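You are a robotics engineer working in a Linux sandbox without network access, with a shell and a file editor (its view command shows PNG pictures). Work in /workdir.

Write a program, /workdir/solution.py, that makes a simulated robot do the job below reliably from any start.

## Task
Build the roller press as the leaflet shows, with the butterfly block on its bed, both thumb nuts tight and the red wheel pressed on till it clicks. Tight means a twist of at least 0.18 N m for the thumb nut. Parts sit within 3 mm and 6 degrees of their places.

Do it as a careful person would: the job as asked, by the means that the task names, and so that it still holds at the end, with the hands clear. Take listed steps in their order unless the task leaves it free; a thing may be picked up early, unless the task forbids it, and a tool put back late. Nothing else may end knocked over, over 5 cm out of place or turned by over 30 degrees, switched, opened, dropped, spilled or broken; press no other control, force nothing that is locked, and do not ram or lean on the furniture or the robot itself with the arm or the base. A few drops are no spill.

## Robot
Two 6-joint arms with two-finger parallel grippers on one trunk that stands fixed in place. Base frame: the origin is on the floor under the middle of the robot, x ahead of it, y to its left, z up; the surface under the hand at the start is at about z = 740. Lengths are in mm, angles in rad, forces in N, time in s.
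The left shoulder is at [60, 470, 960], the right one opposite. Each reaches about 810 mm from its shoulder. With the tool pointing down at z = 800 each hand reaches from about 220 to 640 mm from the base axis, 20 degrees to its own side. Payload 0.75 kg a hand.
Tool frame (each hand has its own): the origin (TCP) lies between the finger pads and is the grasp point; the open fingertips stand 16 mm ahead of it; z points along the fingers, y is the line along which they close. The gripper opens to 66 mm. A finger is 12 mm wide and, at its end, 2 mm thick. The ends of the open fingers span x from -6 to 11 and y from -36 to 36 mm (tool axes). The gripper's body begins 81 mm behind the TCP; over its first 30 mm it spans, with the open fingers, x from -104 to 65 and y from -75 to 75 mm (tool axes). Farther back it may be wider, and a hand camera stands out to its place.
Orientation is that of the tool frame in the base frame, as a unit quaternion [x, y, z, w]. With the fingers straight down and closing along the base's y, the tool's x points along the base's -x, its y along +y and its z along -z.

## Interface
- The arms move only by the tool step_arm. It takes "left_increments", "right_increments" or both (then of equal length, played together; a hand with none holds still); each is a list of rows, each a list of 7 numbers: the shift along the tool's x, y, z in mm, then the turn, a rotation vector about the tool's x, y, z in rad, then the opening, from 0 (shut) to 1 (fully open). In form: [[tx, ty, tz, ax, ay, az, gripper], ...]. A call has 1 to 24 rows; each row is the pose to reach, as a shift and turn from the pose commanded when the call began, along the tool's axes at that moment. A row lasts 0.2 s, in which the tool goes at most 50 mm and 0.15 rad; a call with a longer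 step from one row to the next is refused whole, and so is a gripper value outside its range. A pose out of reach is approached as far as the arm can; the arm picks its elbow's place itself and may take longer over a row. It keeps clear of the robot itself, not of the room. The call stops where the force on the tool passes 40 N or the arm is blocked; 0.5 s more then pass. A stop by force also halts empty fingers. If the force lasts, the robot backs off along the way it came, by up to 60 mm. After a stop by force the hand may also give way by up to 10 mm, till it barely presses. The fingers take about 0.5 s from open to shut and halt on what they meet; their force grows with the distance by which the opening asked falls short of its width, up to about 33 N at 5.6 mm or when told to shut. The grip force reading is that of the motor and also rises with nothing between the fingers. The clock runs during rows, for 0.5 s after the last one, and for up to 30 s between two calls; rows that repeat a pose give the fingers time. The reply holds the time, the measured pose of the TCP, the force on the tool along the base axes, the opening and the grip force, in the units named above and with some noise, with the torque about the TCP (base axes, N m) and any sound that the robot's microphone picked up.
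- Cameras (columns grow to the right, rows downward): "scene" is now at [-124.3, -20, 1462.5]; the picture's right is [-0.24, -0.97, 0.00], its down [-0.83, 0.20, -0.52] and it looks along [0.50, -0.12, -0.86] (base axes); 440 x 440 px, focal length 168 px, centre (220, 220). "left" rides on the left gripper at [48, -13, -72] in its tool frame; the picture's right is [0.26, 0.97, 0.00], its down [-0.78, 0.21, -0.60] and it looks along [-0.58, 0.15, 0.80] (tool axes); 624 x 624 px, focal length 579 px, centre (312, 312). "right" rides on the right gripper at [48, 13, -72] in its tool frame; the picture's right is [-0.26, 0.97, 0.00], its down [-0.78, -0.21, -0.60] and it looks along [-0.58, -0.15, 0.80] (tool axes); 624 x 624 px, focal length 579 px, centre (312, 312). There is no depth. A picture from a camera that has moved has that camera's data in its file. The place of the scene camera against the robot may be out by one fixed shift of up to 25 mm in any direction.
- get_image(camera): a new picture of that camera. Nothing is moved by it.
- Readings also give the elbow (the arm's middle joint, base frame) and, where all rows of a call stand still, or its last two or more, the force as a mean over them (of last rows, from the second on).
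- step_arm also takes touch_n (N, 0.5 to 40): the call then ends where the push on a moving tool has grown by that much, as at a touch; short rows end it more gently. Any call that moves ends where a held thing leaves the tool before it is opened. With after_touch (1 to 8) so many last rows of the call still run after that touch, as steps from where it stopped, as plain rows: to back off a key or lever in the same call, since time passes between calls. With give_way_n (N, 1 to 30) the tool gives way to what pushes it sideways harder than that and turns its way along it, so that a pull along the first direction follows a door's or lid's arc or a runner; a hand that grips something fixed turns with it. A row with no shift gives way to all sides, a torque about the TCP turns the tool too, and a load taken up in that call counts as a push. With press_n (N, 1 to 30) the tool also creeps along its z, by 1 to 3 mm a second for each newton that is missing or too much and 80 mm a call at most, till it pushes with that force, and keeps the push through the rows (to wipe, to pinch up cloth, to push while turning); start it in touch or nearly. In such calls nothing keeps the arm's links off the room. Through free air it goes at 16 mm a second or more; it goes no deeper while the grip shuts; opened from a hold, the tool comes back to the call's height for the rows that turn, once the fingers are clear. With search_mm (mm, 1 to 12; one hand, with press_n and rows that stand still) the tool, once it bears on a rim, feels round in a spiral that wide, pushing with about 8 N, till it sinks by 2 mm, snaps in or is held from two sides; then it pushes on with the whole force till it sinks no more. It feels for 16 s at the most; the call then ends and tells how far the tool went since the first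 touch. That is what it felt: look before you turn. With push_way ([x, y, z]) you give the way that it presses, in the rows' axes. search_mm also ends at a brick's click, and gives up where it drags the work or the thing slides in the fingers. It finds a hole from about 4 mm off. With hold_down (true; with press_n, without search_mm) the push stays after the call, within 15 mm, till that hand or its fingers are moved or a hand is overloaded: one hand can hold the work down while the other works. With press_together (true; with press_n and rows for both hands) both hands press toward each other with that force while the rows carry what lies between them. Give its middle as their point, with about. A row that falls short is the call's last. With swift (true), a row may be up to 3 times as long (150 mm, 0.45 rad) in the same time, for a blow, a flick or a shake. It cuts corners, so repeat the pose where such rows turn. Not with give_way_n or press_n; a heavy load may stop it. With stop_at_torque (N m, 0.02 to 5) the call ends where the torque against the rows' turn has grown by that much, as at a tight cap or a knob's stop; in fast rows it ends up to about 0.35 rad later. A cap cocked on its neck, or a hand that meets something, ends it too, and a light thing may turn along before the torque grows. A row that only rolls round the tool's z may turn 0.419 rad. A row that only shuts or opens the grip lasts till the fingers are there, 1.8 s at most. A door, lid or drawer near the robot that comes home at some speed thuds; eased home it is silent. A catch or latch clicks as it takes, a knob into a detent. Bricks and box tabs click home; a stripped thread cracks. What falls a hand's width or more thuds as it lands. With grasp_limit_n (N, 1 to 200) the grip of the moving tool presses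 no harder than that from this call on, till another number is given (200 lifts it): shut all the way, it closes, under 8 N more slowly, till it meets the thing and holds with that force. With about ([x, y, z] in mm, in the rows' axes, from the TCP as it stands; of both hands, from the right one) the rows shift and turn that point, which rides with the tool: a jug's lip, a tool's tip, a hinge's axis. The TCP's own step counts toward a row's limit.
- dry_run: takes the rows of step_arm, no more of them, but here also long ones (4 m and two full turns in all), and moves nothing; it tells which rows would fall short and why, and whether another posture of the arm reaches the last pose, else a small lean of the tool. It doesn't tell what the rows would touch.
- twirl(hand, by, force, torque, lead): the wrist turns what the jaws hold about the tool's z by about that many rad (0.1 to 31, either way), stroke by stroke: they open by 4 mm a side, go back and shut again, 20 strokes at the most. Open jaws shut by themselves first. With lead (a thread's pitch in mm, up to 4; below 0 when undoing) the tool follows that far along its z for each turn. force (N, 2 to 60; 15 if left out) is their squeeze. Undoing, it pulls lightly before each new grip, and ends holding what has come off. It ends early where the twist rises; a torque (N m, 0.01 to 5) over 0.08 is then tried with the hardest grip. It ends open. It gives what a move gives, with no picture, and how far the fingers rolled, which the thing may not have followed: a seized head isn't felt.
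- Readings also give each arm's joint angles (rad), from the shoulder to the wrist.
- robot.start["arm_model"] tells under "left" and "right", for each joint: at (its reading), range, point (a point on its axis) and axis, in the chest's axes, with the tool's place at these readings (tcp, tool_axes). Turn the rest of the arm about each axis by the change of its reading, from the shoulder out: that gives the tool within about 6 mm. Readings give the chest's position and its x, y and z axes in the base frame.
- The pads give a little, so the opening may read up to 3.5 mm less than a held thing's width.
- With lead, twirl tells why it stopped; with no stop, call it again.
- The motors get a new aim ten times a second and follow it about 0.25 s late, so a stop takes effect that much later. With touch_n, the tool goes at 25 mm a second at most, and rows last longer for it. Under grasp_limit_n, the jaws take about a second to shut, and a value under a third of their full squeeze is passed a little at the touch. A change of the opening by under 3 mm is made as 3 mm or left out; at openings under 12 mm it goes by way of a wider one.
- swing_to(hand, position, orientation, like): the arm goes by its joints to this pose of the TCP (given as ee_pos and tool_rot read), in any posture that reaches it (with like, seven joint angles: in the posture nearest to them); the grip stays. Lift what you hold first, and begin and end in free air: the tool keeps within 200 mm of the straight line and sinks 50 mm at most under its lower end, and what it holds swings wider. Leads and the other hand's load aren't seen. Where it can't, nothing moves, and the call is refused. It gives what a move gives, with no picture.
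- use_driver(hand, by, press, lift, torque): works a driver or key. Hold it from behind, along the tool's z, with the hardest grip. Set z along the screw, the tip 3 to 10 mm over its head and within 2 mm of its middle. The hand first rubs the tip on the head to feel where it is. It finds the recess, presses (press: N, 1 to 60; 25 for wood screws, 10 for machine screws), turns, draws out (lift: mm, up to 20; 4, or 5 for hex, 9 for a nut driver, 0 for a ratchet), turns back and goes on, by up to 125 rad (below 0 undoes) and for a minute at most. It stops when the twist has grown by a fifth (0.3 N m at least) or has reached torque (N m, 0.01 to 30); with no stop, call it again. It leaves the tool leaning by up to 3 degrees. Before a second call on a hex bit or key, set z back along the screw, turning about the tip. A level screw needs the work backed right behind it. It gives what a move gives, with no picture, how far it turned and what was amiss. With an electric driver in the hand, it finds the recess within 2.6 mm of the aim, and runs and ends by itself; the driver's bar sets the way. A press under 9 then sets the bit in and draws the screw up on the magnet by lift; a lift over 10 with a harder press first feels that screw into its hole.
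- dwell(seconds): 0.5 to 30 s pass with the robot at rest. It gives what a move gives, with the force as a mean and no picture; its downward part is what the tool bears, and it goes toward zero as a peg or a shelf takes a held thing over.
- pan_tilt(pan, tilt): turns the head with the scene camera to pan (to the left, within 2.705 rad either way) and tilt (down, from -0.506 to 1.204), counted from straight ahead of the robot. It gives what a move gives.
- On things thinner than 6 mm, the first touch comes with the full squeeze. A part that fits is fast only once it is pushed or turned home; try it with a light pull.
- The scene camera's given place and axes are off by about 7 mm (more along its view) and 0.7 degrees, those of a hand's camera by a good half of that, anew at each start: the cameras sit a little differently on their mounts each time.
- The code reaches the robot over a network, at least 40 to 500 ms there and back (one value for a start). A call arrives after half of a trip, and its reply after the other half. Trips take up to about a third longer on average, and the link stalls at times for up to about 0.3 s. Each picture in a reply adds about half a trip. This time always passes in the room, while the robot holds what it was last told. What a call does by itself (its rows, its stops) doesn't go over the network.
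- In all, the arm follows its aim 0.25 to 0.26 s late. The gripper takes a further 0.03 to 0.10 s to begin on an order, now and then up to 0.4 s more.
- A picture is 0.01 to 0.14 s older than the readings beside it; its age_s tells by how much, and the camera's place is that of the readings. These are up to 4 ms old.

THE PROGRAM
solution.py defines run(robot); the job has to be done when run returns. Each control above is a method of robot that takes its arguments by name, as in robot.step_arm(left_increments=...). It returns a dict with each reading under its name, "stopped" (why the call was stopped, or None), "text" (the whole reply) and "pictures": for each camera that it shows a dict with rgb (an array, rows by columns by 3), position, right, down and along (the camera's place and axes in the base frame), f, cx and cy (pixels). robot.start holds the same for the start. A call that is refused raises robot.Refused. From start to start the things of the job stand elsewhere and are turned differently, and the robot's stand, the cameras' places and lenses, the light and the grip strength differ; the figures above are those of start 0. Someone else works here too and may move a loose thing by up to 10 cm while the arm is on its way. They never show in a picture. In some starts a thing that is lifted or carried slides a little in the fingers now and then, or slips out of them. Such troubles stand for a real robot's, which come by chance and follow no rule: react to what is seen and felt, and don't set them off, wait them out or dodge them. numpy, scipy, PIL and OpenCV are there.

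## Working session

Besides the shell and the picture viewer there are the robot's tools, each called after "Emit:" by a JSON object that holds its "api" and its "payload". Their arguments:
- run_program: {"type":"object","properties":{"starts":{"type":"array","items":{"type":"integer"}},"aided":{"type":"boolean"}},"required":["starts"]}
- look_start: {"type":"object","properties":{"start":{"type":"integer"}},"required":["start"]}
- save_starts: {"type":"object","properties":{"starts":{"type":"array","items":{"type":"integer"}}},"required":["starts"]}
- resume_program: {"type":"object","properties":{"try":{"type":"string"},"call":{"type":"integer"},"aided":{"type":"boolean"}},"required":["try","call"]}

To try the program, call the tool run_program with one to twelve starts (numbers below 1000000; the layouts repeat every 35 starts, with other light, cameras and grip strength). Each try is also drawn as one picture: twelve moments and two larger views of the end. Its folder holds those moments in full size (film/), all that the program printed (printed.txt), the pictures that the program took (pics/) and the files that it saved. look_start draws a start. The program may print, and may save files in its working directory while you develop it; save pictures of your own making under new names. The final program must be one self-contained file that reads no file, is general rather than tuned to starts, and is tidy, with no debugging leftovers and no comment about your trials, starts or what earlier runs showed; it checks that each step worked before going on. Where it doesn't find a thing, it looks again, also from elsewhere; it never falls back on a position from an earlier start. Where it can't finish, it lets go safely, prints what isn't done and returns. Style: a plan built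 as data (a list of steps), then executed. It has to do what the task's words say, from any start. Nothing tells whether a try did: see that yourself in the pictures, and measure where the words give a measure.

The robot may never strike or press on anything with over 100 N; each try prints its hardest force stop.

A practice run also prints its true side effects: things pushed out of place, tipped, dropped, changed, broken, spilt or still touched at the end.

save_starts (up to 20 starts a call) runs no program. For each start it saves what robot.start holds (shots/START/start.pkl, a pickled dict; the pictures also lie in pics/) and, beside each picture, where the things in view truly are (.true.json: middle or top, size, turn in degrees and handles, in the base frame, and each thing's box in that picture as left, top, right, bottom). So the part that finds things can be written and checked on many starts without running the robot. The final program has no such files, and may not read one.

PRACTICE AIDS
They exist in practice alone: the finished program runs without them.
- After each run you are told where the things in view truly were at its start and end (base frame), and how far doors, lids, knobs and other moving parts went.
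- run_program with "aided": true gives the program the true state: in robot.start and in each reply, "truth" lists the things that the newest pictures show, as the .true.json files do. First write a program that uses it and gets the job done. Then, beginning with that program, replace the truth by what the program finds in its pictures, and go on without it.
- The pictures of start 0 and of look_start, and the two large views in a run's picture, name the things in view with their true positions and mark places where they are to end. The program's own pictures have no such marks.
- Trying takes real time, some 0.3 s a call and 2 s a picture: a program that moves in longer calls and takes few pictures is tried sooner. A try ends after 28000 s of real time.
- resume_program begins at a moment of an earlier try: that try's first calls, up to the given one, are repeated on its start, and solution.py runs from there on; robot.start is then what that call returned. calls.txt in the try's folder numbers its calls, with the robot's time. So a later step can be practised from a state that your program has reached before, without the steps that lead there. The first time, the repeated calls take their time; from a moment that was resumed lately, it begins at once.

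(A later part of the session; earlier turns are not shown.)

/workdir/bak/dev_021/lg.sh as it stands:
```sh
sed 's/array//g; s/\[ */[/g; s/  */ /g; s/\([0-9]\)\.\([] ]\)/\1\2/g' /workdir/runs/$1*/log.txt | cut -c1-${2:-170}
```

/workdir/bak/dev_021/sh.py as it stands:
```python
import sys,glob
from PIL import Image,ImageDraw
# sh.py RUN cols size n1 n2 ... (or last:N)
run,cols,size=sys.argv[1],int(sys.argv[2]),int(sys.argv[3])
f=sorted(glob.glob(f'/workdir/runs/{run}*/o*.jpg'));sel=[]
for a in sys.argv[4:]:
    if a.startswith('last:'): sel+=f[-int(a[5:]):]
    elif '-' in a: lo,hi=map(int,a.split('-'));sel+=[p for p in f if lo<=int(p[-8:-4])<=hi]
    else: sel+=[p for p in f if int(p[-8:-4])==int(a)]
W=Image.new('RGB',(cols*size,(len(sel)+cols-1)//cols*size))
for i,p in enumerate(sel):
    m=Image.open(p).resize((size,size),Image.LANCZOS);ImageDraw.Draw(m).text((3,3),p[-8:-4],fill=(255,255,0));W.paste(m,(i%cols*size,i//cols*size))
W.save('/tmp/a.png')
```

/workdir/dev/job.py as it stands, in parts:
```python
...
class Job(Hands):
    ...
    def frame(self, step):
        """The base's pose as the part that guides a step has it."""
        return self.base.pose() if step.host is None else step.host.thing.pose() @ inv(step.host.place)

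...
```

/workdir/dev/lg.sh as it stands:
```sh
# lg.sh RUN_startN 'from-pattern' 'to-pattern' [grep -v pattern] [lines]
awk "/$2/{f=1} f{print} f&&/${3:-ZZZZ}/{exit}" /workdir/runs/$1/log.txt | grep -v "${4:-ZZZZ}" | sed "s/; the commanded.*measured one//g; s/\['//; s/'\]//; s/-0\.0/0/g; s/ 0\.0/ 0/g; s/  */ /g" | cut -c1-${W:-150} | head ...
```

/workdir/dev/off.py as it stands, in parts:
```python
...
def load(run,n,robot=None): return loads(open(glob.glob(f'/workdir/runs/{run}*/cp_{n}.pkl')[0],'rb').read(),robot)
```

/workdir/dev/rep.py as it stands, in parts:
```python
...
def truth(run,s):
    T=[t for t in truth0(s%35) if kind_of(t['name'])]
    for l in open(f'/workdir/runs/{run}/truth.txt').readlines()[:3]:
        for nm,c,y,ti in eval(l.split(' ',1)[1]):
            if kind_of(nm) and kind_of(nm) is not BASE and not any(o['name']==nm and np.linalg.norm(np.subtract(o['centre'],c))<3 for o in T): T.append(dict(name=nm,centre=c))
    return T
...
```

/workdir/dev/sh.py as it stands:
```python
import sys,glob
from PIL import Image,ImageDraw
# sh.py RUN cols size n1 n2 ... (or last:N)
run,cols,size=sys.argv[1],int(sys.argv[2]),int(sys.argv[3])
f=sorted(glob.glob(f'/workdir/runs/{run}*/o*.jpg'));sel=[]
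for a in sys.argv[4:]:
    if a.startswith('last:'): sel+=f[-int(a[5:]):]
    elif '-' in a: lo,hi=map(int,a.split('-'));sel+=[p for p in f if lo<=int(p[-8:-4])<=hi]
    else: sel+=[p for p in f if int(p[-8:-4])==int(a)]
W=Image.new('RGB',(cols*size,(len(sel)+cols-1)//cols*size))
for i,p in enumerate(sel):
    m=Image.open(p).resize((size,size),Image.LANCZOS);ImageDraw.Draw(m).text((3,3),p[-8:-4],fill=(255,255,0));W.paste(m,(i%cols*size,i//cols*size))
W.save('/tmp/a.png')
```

```bash
cd /workdir/dev; python3 sh.py 026_start0 4 470 169 171 176 184; cp /tmp/a.png /tmp/b.png; python3 sh.py 026_start8 4 470 181 190 192 197; python3 -c "
from PIL import Image
a=Image.open('/tmp/a.png');b=Image.open('/tmp/b.png');W=Image.new('RGB',(a.width,a.height+b.height));W.paste(b,(0,0));W.paste(a,(0,b.height));W.save('/tmp/a.png')"; grep -E "^(169|171|176) " ../runs/026_start0/truth.txt | cut -c1-400;  grep -E "^(181|192|197) " ../runs/026_start8/truth.txt | cut -c1-400
```

```text
171 [('press base', [362.0, -61.0, 805.0], -106.0, 0), ('slotted cheek', [602.0, 270.0, 796.0], -90.0, 0), ('brass bearing', [381.0, 167.0, 756.0], 28.0, 0), ('bed rest', [629.0, 110.0, 777.0], -90.0, 3), ('slotted cheek', [602.0, 205.0, 796.0], -90.0, 0), ('brass bearing', [360.0, 295.0, 756.0], 41.0, 0), ('bed rest', [409.0, -75.0, 781.0], -106.0, 0), ('drive roller', [507.0, 202.0, 761.0], 179.
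176 [('press base', [362.0, -61.0, 805.0], -106.0, 0), ('slotted cheek', [602.0, 270.0, 796.0], -90.0, 0), ('brass bearing', [381.0, 167.0, 756.0], 28.0, 0), ('bed rest', [637.0, 110.0, 798.0], -91.0, 21), ('slotted cheek', [602.0, 205.0, 796.0], -90.0, 0), ('brass bearing', [360.0, 295.0, 756.0], 41.0, 0), ('bed rest', [409.0, -75.0, 781.0], -106.0, 0), ('drive roller', [507.0, 202.0, 761.0], 180
181 [('press base', [405.0, -67.0, 805.0], 154.0, 0), ('slotted cheek', [639.0, 348.0, 796.0], -86.0, 0), ('pressure block', [456.0, -514.0, 753.0], -109.0, 0), ('bed rest', [679.0, 190.0, 777.0], -86.0, 7), ('slotted cheek', [643.0, 283.0, 796.0], -86.0, 0), ('brass bearing', [394.0, 133.0, 754.0], -108.0, 16), ('pressure block', [577.0, -182.0, 753.0], 48.0, 0), ('bed rest', [383.0, -112.0, 781.
192 [('press base', [405.0, -67.0, 805.0], 154.0, 0), ('slotted cheek', [639.0, 348.0, 796.0], -86.0, 0), ('pressure block', [456.0, -514.0, 753.0], -109.0, 0), ('bed rest', [683.0, 190.0, 777.0], -86.0, 18), ('slotted cheek', [643.0, 283.0, 796.0], -86.0, 0), ('brass bearing', [394.0, 133.0, 754.0], -108.0, 15), ('pressure block', [577.0, -182.0, 753.0], 48.0, 0), ('bed rest', [383.0, -112.0, 781
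197 [('press base', [405.0, -67.0, 805.0], 154.0, 0), ('slotted cheek', [639.0, 348.0, 796.0], -86.0, 0), ('pressure block', [456.0, -514.0, 753.0], -109.0, 0), ('bed rest', [687.0, 192.0, 797.0], -85.0, 26), ('slotted cheek', [643.0, 283.0, 796.0], -86.0, 0), ('brass bearing', [394.0, 133.0, 754.0], -108.0, 15), ('pressure block', [577.0, -182.0, 753.0], 48.0, 0), ('bed rest', [383.0, -112.0, 781
```

View /tmp/a.png

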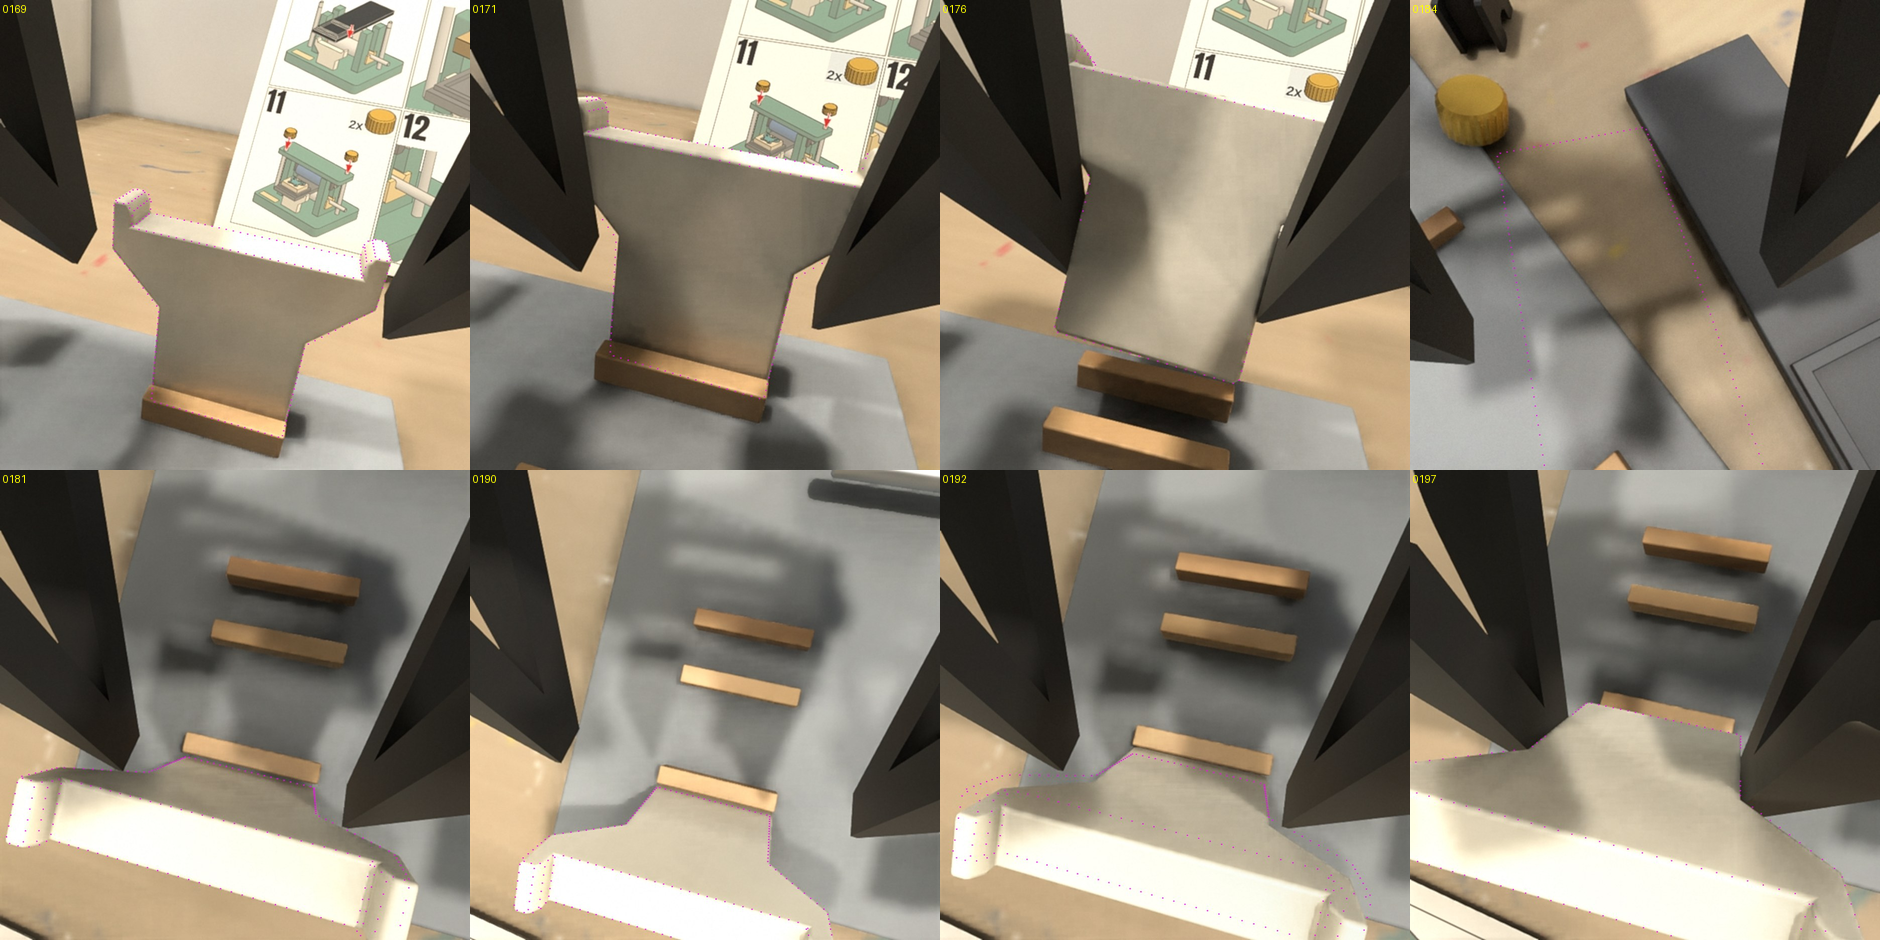

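```bash
cd /workdir/dev; cat /tmp/rep.out; export W=150; echo 7; sh lg.sh 026_start7 'STEP 9' 'ZZZ' 'see\|bring' 44; echo 11; sh lg.sh 026_start11 'STEP 9' 'STEP 11' 'see\|bring' 26
```

```text
0 40s all at view 17: weak thumb nut 0.42 | other: 
7
[343 660] STEP 9 top roller
[343 660] take left top roller lean -10 w 30 392.4 285.8 761.4 0.2 1.7 91.1
[347 672] exam top roller e79 p98 s66 u13 392.4 285.8 761.0 0.2 1.0 91.5
[351 679] adv -0.6 0.3 -0.9
[353 681] took 29.1 -1.3 0 1.5 0 -0.2 0
[365 708] attend eyes 2 q -1.1 0.7 1.1 -0.1 1.2 0.6
[369 714] adv off 1.7 2.5 16.1 0.4 -0.6 -0.2 F -0.5 0.4 -0.4 w 29.1
[371 714] ENTERED top roller
[372 719] release off -0.1 -1.2 0.6 -0.2 0.2 0.2 F -2.3 3.6 12.3 w 29.1
[378 726] DONE top roller off -0.2 -1.1 0.6 -0.2 0.1 0
[378 726] CHECKPOINT top roller cpu 103
[378 726] STEP 10 pressure block
[378 726] take right pressure block lean -10 w 21 375.7 -415.4 747.6 -2.8 -0.4 34.8
[380 730] exam pressure block e60 p53 s100 u7 375.7 -415.4 747.6 -2.8 -0.4 34.8
[385 738] took 20.1 0.3 0 0.4 0 0.1 0
[387 740] SLID 0.51->0.66
[396 762] attend eyes 2 q 1.1 0.8 0.9 0 1.5 -2.0
[400 769] adv off -3.4 1.1 18.2 0.3 0.9 0 F 0 0.1 3.1 w 20.1
[402 769] ENTERED pressure block
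[404 777] jig off -3.7 0.3 1.4 0.4 0.8 -0.5 F -2.0 -3.8 7.1 w 20.1
[404 777] release off -3.7 0.3 1.4 0.4 0.8 -0.5 F -2.0 -3.8 7.1 w 20.1
[409 783] SHOVED pressure block 0.32->0.58
[410 783] TROUBLE the pressure block does not sit right
[412 787] STEP 10 pressure block
[412 787] TROUBLE no way to grip the pressure block
[412 787] GIVE UP
[418 804] STEP 11 pressure block
[418 804] TROUBLE no way to grip the pressure block
[420 807] STEP 11 pressure block
[420 807] TROUBLE no way to grip the pressure block
[420 807] GIVE UP
11
[336 617] STEP 9 top roller
[336 617] TROUBLE no way to grip the top roller
[338 621] STEP 9 top roller
[338 621] TROUBLE no way to grip the top roller
[338 621] GIVE UP
[342 632] STEP 10 pressure block
[342 632] take right pressure block lean 10 w 21 441.1 -434.5 746.1 -0.6 -0.3 16.0
[344 638] exam pressure block e73 p100 s100 u8 440.9 -434.3 746.2 -0.2 0 15.8
[349 644] took 20.4 -0.2 0 2.0 0 -0.1 0
[359 662] attend eyes 2 q 1.0 0.8 0.8 0.1 1.6 1.2
[363 668] adv off -3.5 0.7 19.1 0.2 0.8 0.4 F 0.7 1.9 2.7 w 20.4
[365 668] ENTERED pressure block
[366 670] release off -1.1 0.2 5.1 0.2 0.1 -0.1 F 6.3 11.0 -2.3 w 20.4
[372 676] FORGET pressure block 310.4 4.7 838.4
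[372 676] TROUBLE the pressure block is not in its place
[374 679] STEP 10 pressure block
[380 688] FORGET bed 417.1 -84.7 786.7
[387 704] FORGET pressure block 387.3 -18.1 759.1
[405 736] take right pressure block lean 10 w 21 372.3 -243.7 746.3 0.2 0 148.7
[407 742] exam pressure block e75 p55 s100 u4 372.4 -243.8 746.3 0 0.1 148.6
[411 747] adv 0.8 1.2 0.9
[413 750] took 20.4 -2.0 0 -1.5 0 -0.9 0
[424 769] attend eyes 2 q 1.0 0.8 0.9 0.2 1.5 1.2
[428 774] adv off -2.8 0.1 17.7 -0.1 0.8 0.2 F -0.4 -0.1 0.9 w 20.4
[430 774] ENTERED pressure block
[431 777] release off -0.2 0.1 6.9 -0.1 0 -0.1 F 7.1 12.1 -1.3 w 20.4
```

```bash
cd /workdir/dev; export W=260; echo 5; grep -B7 -A3 "no way there" ../runs/026_start5/log.txt ../runs/026_start5/printed.txt | cut -c1-260 | head -12; echo 9;  sh lg.sh 026_start9 'SURVEY' 'SITED' 'ZZZ' 20; echo 6; sh lg.sh 026_start6 'SURVEY' 'SITED' 'ZZZ' 12; echo 1; sh lg.sh 026_start1 'STEP 0' 'took' 'ZZZ' 12
```

```text
5
../runs/026_start5/printed.txt:Trying again: it found no way there; nothing moved
../runs/026_start5/printed.txt-Trying again: the thumb nut does not sit right
../runs/026_start5/printed.txt-Trying again: the thumb nut does not sit right
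../runs/026_start5/printed.txt-Trying again: the thumb nut is not where it was
9
[87 193] SURVEY [('bearing', 1)]
[87 193] take right base lean 0 w 13.5 499.0 -38.5 741.9 0 0 146.7
[89 210] exam base e68 p87 s36 u6 499.1 -38.6 741.9 0 0 146.7
[91 212] see r base e71 p96 s21 u3 499.1 -38.6 742.0 0 0 146.7
[94 216] took 13.3 0.1 0 1.1 0 0.1 0
[111 245] step_arm {} right hand out of reach, approached as far as the arm can: row 2 (row 2: the arm would meet the robot's body; short by 6.0 mm and 0 rad)
[112 246] TROUBLE the arm fell short of its pose
[114 247] release 329.6 -33.1 744.4 -0.4 0.1 88.7 F -2.7 -3.1 0 w 13.3
[122 259] see r base e82 p95 s100 u0 330.0 -33.7 742.2 0 0 89.0
[125 263] see l base e83 p94 s100 u2 330.4 -33.4 742.2 0 0 89.0
[125 263] take right base lean 0 w 13.5 330.5 -33.4 742.1 0 0 89.0
[129 272] exam base e77 p82 s18 u6 330.2 -34.1 742.1 0 0 88.9
[131 274] see r base e84 p91 s10 u6 330.2 -34.3 742.1 0 0 88.9
[134 279] took 13.3 -1.0 0 -1.2 0 0.1 0
[137 284] release 312.4 -26.6 742.0 -0.4 0 90.2 F 11.2 6.6 -2.9 w 13.7
[145 297] see r base e84 p88 s100 u1 310.7 -25.9 742.0 0 0 90.9
[148 302] see l base e83 p96 s100 u3 310.3 -25.8 742.0 0 0 90.8
[148 302] SITED 310.4 -25.8 742.0 0 0 90.8 for 305.0 -22.6 741.9 0 0 90.0
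6
[87 190] SURVEY [('bearing', 1)]
[87 190] take right base lean 20 w 13.5 502.4 -6.1 741.9 0 0 178.6
[91 210] exam base e80 p100 s32 u9 502.6 -5.6 741.9 0 0 178.6
[93 212] see r base e73 p100 s15 u6 502.6 -5.6 741.9 0 0 178.6
[95 216] adv -1.2 -11.6 -24.7
[97 219] TROUBLE the base is not between the fingers
[99 221] release [] F 2.0 2.0 1.6 w 0
[103 228] take right base lean 20 w 13.5 502.6 -5.6 742.0 0 0 178.6
[107 233] exam base e82 p100 s34 u1 502.4 -5.1 742.0 0 0 178.8
[109 235] see r base e82 p100 s20 u4 502.7 -5.3 742.0 0 0 178.7
[111 238] adv -1.4 1.5 0.3
[113 241] took 13.4 -1.1 -0.1 -0.3 0 0.6 -0.1
1
[110 236] STEP 0 cheek
[110 236] take left cheek lean 0 w 56 509.2 205.8 739.6 3.6 -0.3 86.9
[113 244] exam cheek e81 p72 s100 u4 503.4 207.6 748.3 -0.2 -0.3 90.5
[113 244] TROUBLE the cheek lies otherwise than it seemed
[115 246] STEP 0 cheek
[115 246] take left cheek lean 0 w 56 503.4 207.6 748.3 -0.2 -0.3 90.5
[118 250] exam cheek e70 p74 s100 u1 503.0 207.7 748.0 -0.1 -0.3 90.5
[120 252] see l cheek e72 p75 s100 u1 503.1 207.8 748.1 -0.2 -0.4 90.4
[123 257] took 55.4 -0.5 0 -0.5 0 -0.1 0
```

```bash
cd /workdir/dev; python3 sh.py 026_start7 4 470 397 401 402 410; cp /tmp/a.png /tmp/b.png; python3 sh.py 026_start11 4 470 364 365 371 372; python3 -c "
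from PIL import Image
a=Image.open('/tmp/a.png');b=Image.open('/tmp/b.png');W=Image.new('RGB',(a.width,a.height+b.height));W.paste(b,(0,0));W.paste(a,(0,b.height));W.save('/tmp/a.png')"; cat > tr.py <<'E'
"""tr.py RUN_startN pattern calls..: true places in the base's frame."""
import sys,numpy as np
run,pat=sys.argv[1:3];want=set(map(int,sys.argv[3:]));base=None
for l in open(f'/workdir/runs/{run}/truth.txt'):
    n,r=l.split(' ',1);T=eval(r)
    base=next((t for t in T if t[0]=='press base'),base)
    if base and (int(n) in want or not want):
        a=np.radians(base[2]);R=np.array([[np.cos(a),np.sin(a),0],[-np.sin(a),np.cos(a),0],[0,0,1]])
        print(n,'base',base[1][:2],base[2],[(t[0][:9],(R@(np.array(t[1])-[*base[1][:2],742])).round(1).tolist(),None if t[2] is None else round((t[2]-base[2]+180)%360-180),t[3]) for t in T if any(p in t[0] for p in pat.split(',')) and np.linalg.norm(np.subtract(t[1],base[1]))<150])
E
python3 tr.py 026_start7 pressure,top,bed 377 397 402 410; python3 tr.py 026_start11 pressure,top,'press bed',cheek 334 365 371
```

```text
377 base [305.0, -39.0] 83.0 [('bed rest', [0.1, -50.4, 39.0], -180, 0), ('bed rest', [-0.0, 49.4, 39.0], -180, 0), ('top rolle', [-0.9, -1.1, 86.0], 86, 90), ('press bed', [-0.6, -3.1, 69.0], 0, 0)]
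402 base [305.0, -39.0] 83.0 [('pressure ', [44.3, 0.4, 113.0], -179, 1), ('bed rest', [0.1, -50.4, 39.0], -180, 0), ('bed rest', [-0.0, 49.4, 39.0], -180, 0), ('top rolle', [-0.9, -1.1, 86.0], 60, 90), ('press bed', [-0.7, -2.1, 69.0], 0, 0)]
410 base [305.0, -39.0] 83.0 [('pressure ', [47.3, 0.8, 93.0], -180, 0), ('bed rest', [0.1, -50.4, 39.0], -180, 0), ('bed rest', [-1.0, 49.2, 39.0], -180, 0), ('top rolle', [-7.2, 1.1, 86.0], -90, 90), ('press bed', [-0.7, -2.1, 69.0], 0, 0)]
365 base [303.0, -37.0] 82.0 [('slotted c', [-47.5, 0.4, 58.0], 0, 0), ('slotted c', [45.4, 0.3, 58.0], -180, 2), ('pressure ', [43.3, 1.0, 114.0], -179, 1), ('press bed', [0.3, -2.0, 69.0], 0, 0)]
371 base [303.0, -37.0] 82.0 [('slotted c', [-47.5, 0.4, 58.0], 0, 0), ('slotted c', [46.4, 0.5, 58.0], -180, 0), ('pressure ', [46.4, 0.5, 47.0], -180, 0), ('press bed', [0.3, -2.0, 69.0], 0, 0)]
```

View /tmp/a.png

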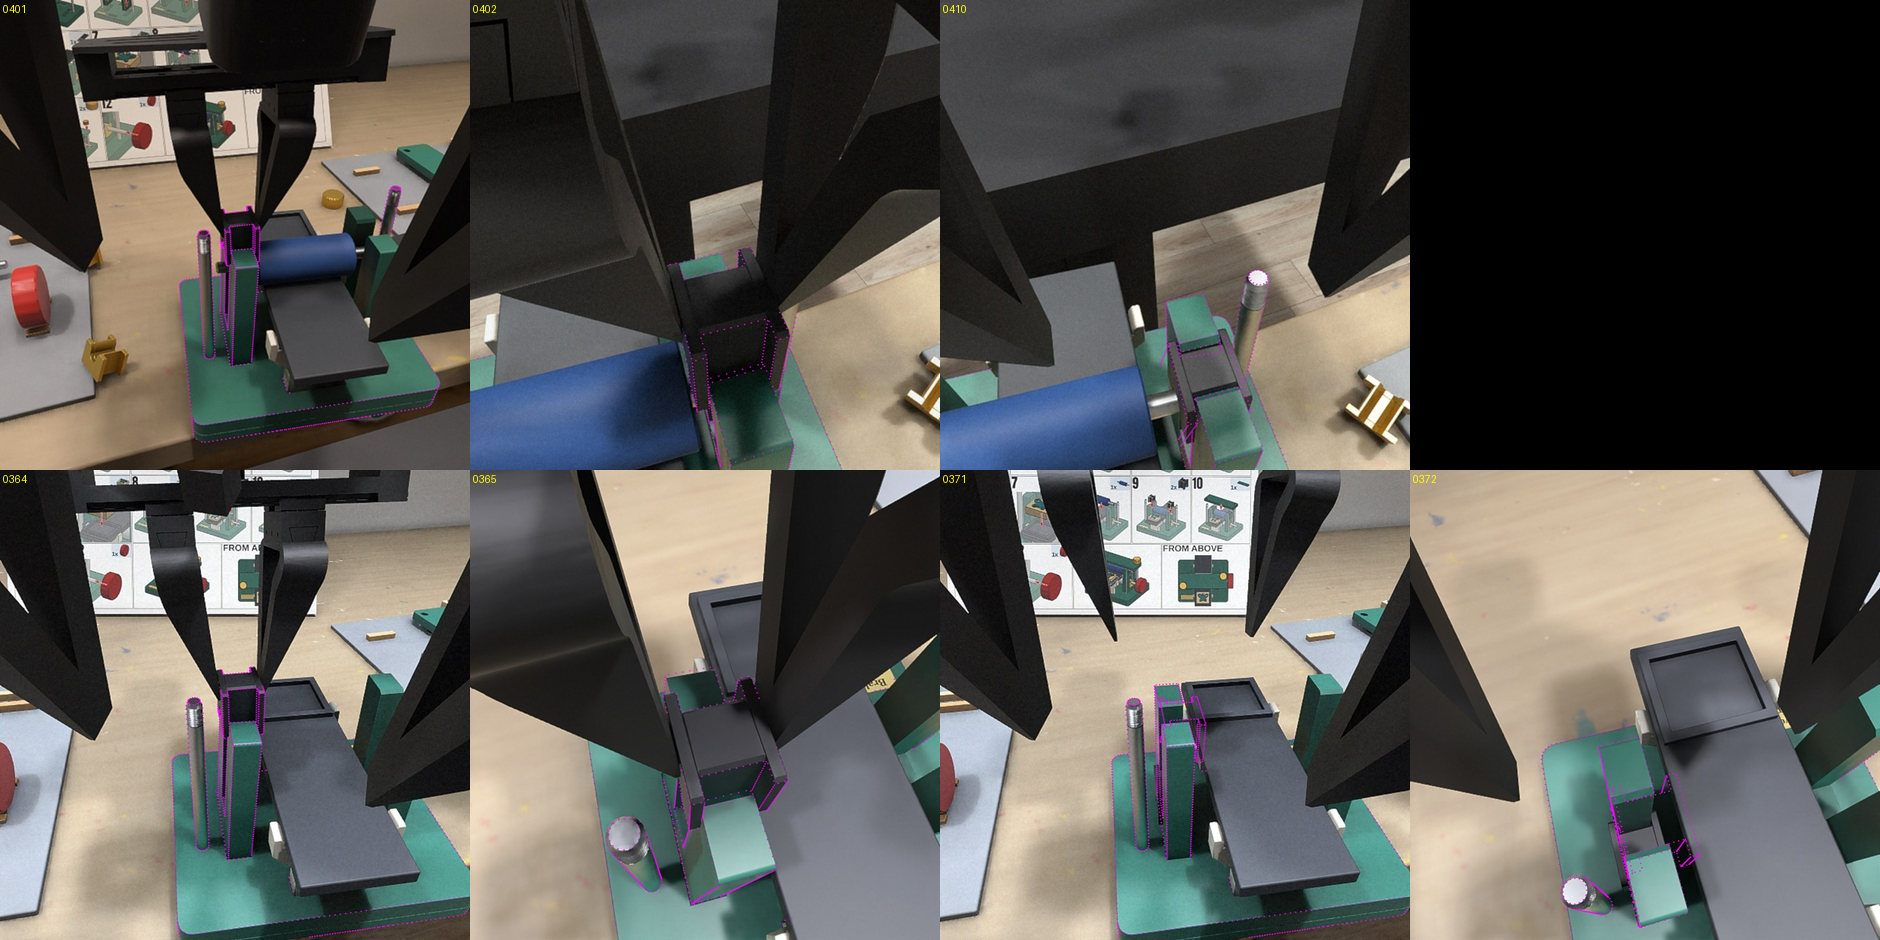

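```bash
cd /workdir/dev; cat /tmp/rep.out; for s in 3 4 7 8 11; do grep -E "DONE (bed |butter)" ../runs/026_start$s/log.txt | grep -v rest | while read l; do n=$(echo $l | sed 's/^\[\([0-9]*\) .*/\1/'); echo "$s $l"; python3 tr.py 026_start$s 'press bed,butter' $n $((n-1)) | tail -1; done; done; python3 - <<'E'
import json
d=json.load(open('/workdir/shots/0/pics/000_scene.true.json'));print(d.keys());print([t for t in d['things'] if 'bed' in t['name'] and 'press' in t['name']]); print({k:v for k,v in d.items() if k!='things'})
E
ls /workdir /workdir/start0/pics
```

```text
0 40s all at view 17: weak thumb nut 0.42 | other: 
1 45s all at view 18: weak bed rest 0.49 | other: wheel:1.00
3 [219 469] DONE bed off -1.7 0.3 -0.5 -0.4 -0.5 0.7
219 base [306.0, -21.0] 106.0 [('press bed', [0.7, -1.2, 69.0], 0, 0)]
4 [229 411] DONE bed off 0.1 0.4 0.1 -0.4 0.4 -0.0
229 base [324.0, -28.0] -83.0 [('press bed', [0.0, 0.0, 69.0], 0, 0)]
4 [272 471] DONE butterfly block off -0.2 -0.3 1.4 -0.3 0.3 0.4
272 base [324.0, -28.0] -83.0 [('press bed', [0.0, 0.0, 69.0], -1, 0), ('butterfly', [-0.9, -56.3, 78.0], 0, 0)]
7 [276 537] DONE bed off -0.9 0.4 -0.8 -0.2 0.5 -0.1
276 base [305.0, -39.0] 83.0 [('press bed', [0.2, -2.0, 69.0], 0, 0)]
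11 [265 496] DONE bed off -2.1 -0.2 -1.1 -0.1 -0.4 0.2
265 base [303.0, -38.0] 82.0 [('press bed', [1.3, -1.8, 69.0], 0, 0)]
dict_keys(['time_s', 'things'])
[{'name': 'press bed', 'centre': [579.0, -260.0, 756.0], 'size': [56.0, 170.0, 12.0], 'yaw': 67.0, 'tilt': 10, 'foot_top_z': [740.0, 772.0], 'box': [225, 160, 238, 183]}]
{'time_s': 0.0}
/workdir:
bak
dev
pics
runs
shots
solution.py
start0

/workdir/start0/pics:
000_left.json
000_left.png
000_right.json
000_right.png
000_scene.json
000_scene.png
```

```bash
cd /workdir/dev; W=170 sh lg.sh 026_start11 'STEP 7' 'DONE' 'ZZZ' 30; python3 tr.py 026_start11 'press bed' | sed -n '/^24[0-9]/,/^26[6-9]/p' | cut -c1-120 | head -14; python3 sh.py 026_start11 3 620 240-265 ; python3 - <<'E'
from PIL import Image
print(Image.open('/tmp/a.png').size)
E
```

```text
[230 435] STEP 7 bed
[230 435] take right bed lean 0 w 56 499.6 -246.4 753.2 -0.6 -0.3 -90.1
[233 443] exam bed e84 p94 s32 u3 499.6 -246.4 753.2 -0.6 -0.4 -90.1
[235 445] see r bed e84 p92 s42 u2 499.5 -246.4 753.2 -0.6 -0.3 -90.1
[238 450] took 55.2 -0.9 0 -0.8 0 -0.2 0
[240 452] see r bed e87 p76 s47 u0 498.7 -247.1 773.6 -0.8 -0.4 -90.1
[247 471] see r bed e85 p42 s47 u0 off -1.0 1.4 19.1 0 0 -0.2
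[251 480] see l base e81 p100 s70 u9 | bed e77 p90 s59 u12 off -3.5 1.6 16.3 0.1 -0.3 0.4
[252 480] see r base e79 p84 s14 u5 | bed e79 p35 s46 u22 off -3.1 1.5 16.5 0.1 -0.4 0.5
[252 480] attend eyes 2 q 1.1 0.6 1.4 0 1.1 -1.9
[253 483] bring 13 off -1.0 0.9 11.8 0.3 -0.1 0.1 F -4.2 -8.4 -0.4 w 55.2
[254 483] see l base e82 p99 s62 u4 | bed e79 p87 s61 u7 off -1.7 0.8 11.8 0.3 0 0
[255 483] see r base e80 p81 s15 u10 | bed e24 p37 s46 u9 off -1.3 0.8 12.0 0.3 -0.1 0
[256 486] adv off -1.9 1.0 0.4 0.1 0.2 0 F -1.0 -1.5 4.5 w 55.2
[257 486] see l base e80 p97 s51 u2 | bed e69 p84 s63 u3 off -3.0 1.2 -0.6 0.2 0.4 -0.2
[258 486] see r base e72 p51 s15 u6 | bed e20 p35 s47 u1 off -2.8 1.1 -0.5 0.2 0.4 -0.2
[258 486] ENTERED bed
[259 489] bring 0 off -0.8 0 -0.9 0.1 0.2 0.1 F -1.7 -3.8 13.1 w 55.2
[259 489] release off -0.8 0 -0.9 0.1 0.2 0.1 F -1.7 -3.8 13.1 w 55.2
[264 496] see l base e79 p96 s57 u1 | bed e72 p82 s72 u1 off -2.1 -0.2 -1.1 -0.1 -0.4 0.1
[265 496] see r base e82 p91 s34 u1 | bed e11 p45 s36 u4 off -2.1 -0.2 -1.1 -0.1 -0.4 0.2
[265 496] DONE bed off -2.1 -0.2 -1.1 -0.1 -0.4 0.2
240 base [303.0, -38.0] 82.0 []
247 base [303.0, -38.0] 82.0 [('press bed', [-1.0, -0.1, 88.0], 0, 0)]
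251 base [303.0, -38.0] 82.0 [('press bed', [-2.0, -0.3, 85.0], 0, 0)]
252 base [303.0, -38.0] 82.0 [('press bed', [-2.0, -0.3, 85.0], 0, 0)]
254 base [303.0, -38.0] 82.0 [('press bed', [1.1, -0.9, 81.0], 0, 1)]
255 base [303.0, -38.0] 82.0 [('press bed', [1.1, -0.9, 81.0], 0, 1)]
257 base [303.0, -38.0] 82.0 [('press bed', [0.1, -1.0, 69.0], 0, 1)]
258 base [303.0, -38.0] 82.0 [('press bed', [0.1, -1.0, 69.0], 0, 1)]
264 base [303.0, -38.0] 82.0 [('press bed', [1.3, -1.8, 69.0], 0, 0)]
265 base [303.0, -38.0] 82.0 [('press bed', [1.3, -1.8, 69.0], 0, 0)]
270 base [303.0, -38.0] 82.0 [('press bed', [1.3, -1.8, 69.0], 0, 0)]
276 base [303.0, -38.0] 82.0 [('press bed', [1.3, -1.8, 69.0], 0, 0)]
283 base [303.0, -38.0] 82.0 [('press bed', [1.3, -1.8, 69.0], 0, 0)]
287 base [303.0, -38.0] 82.0 [('press bed', [1.3, -1.8, 69.0], 0, 0)]
(1860, 2480)
```

```bash
cd /workdir/dev; python3 sh.py 026_start11 2 800 254 255 264 265
```

```text
(no output)
```

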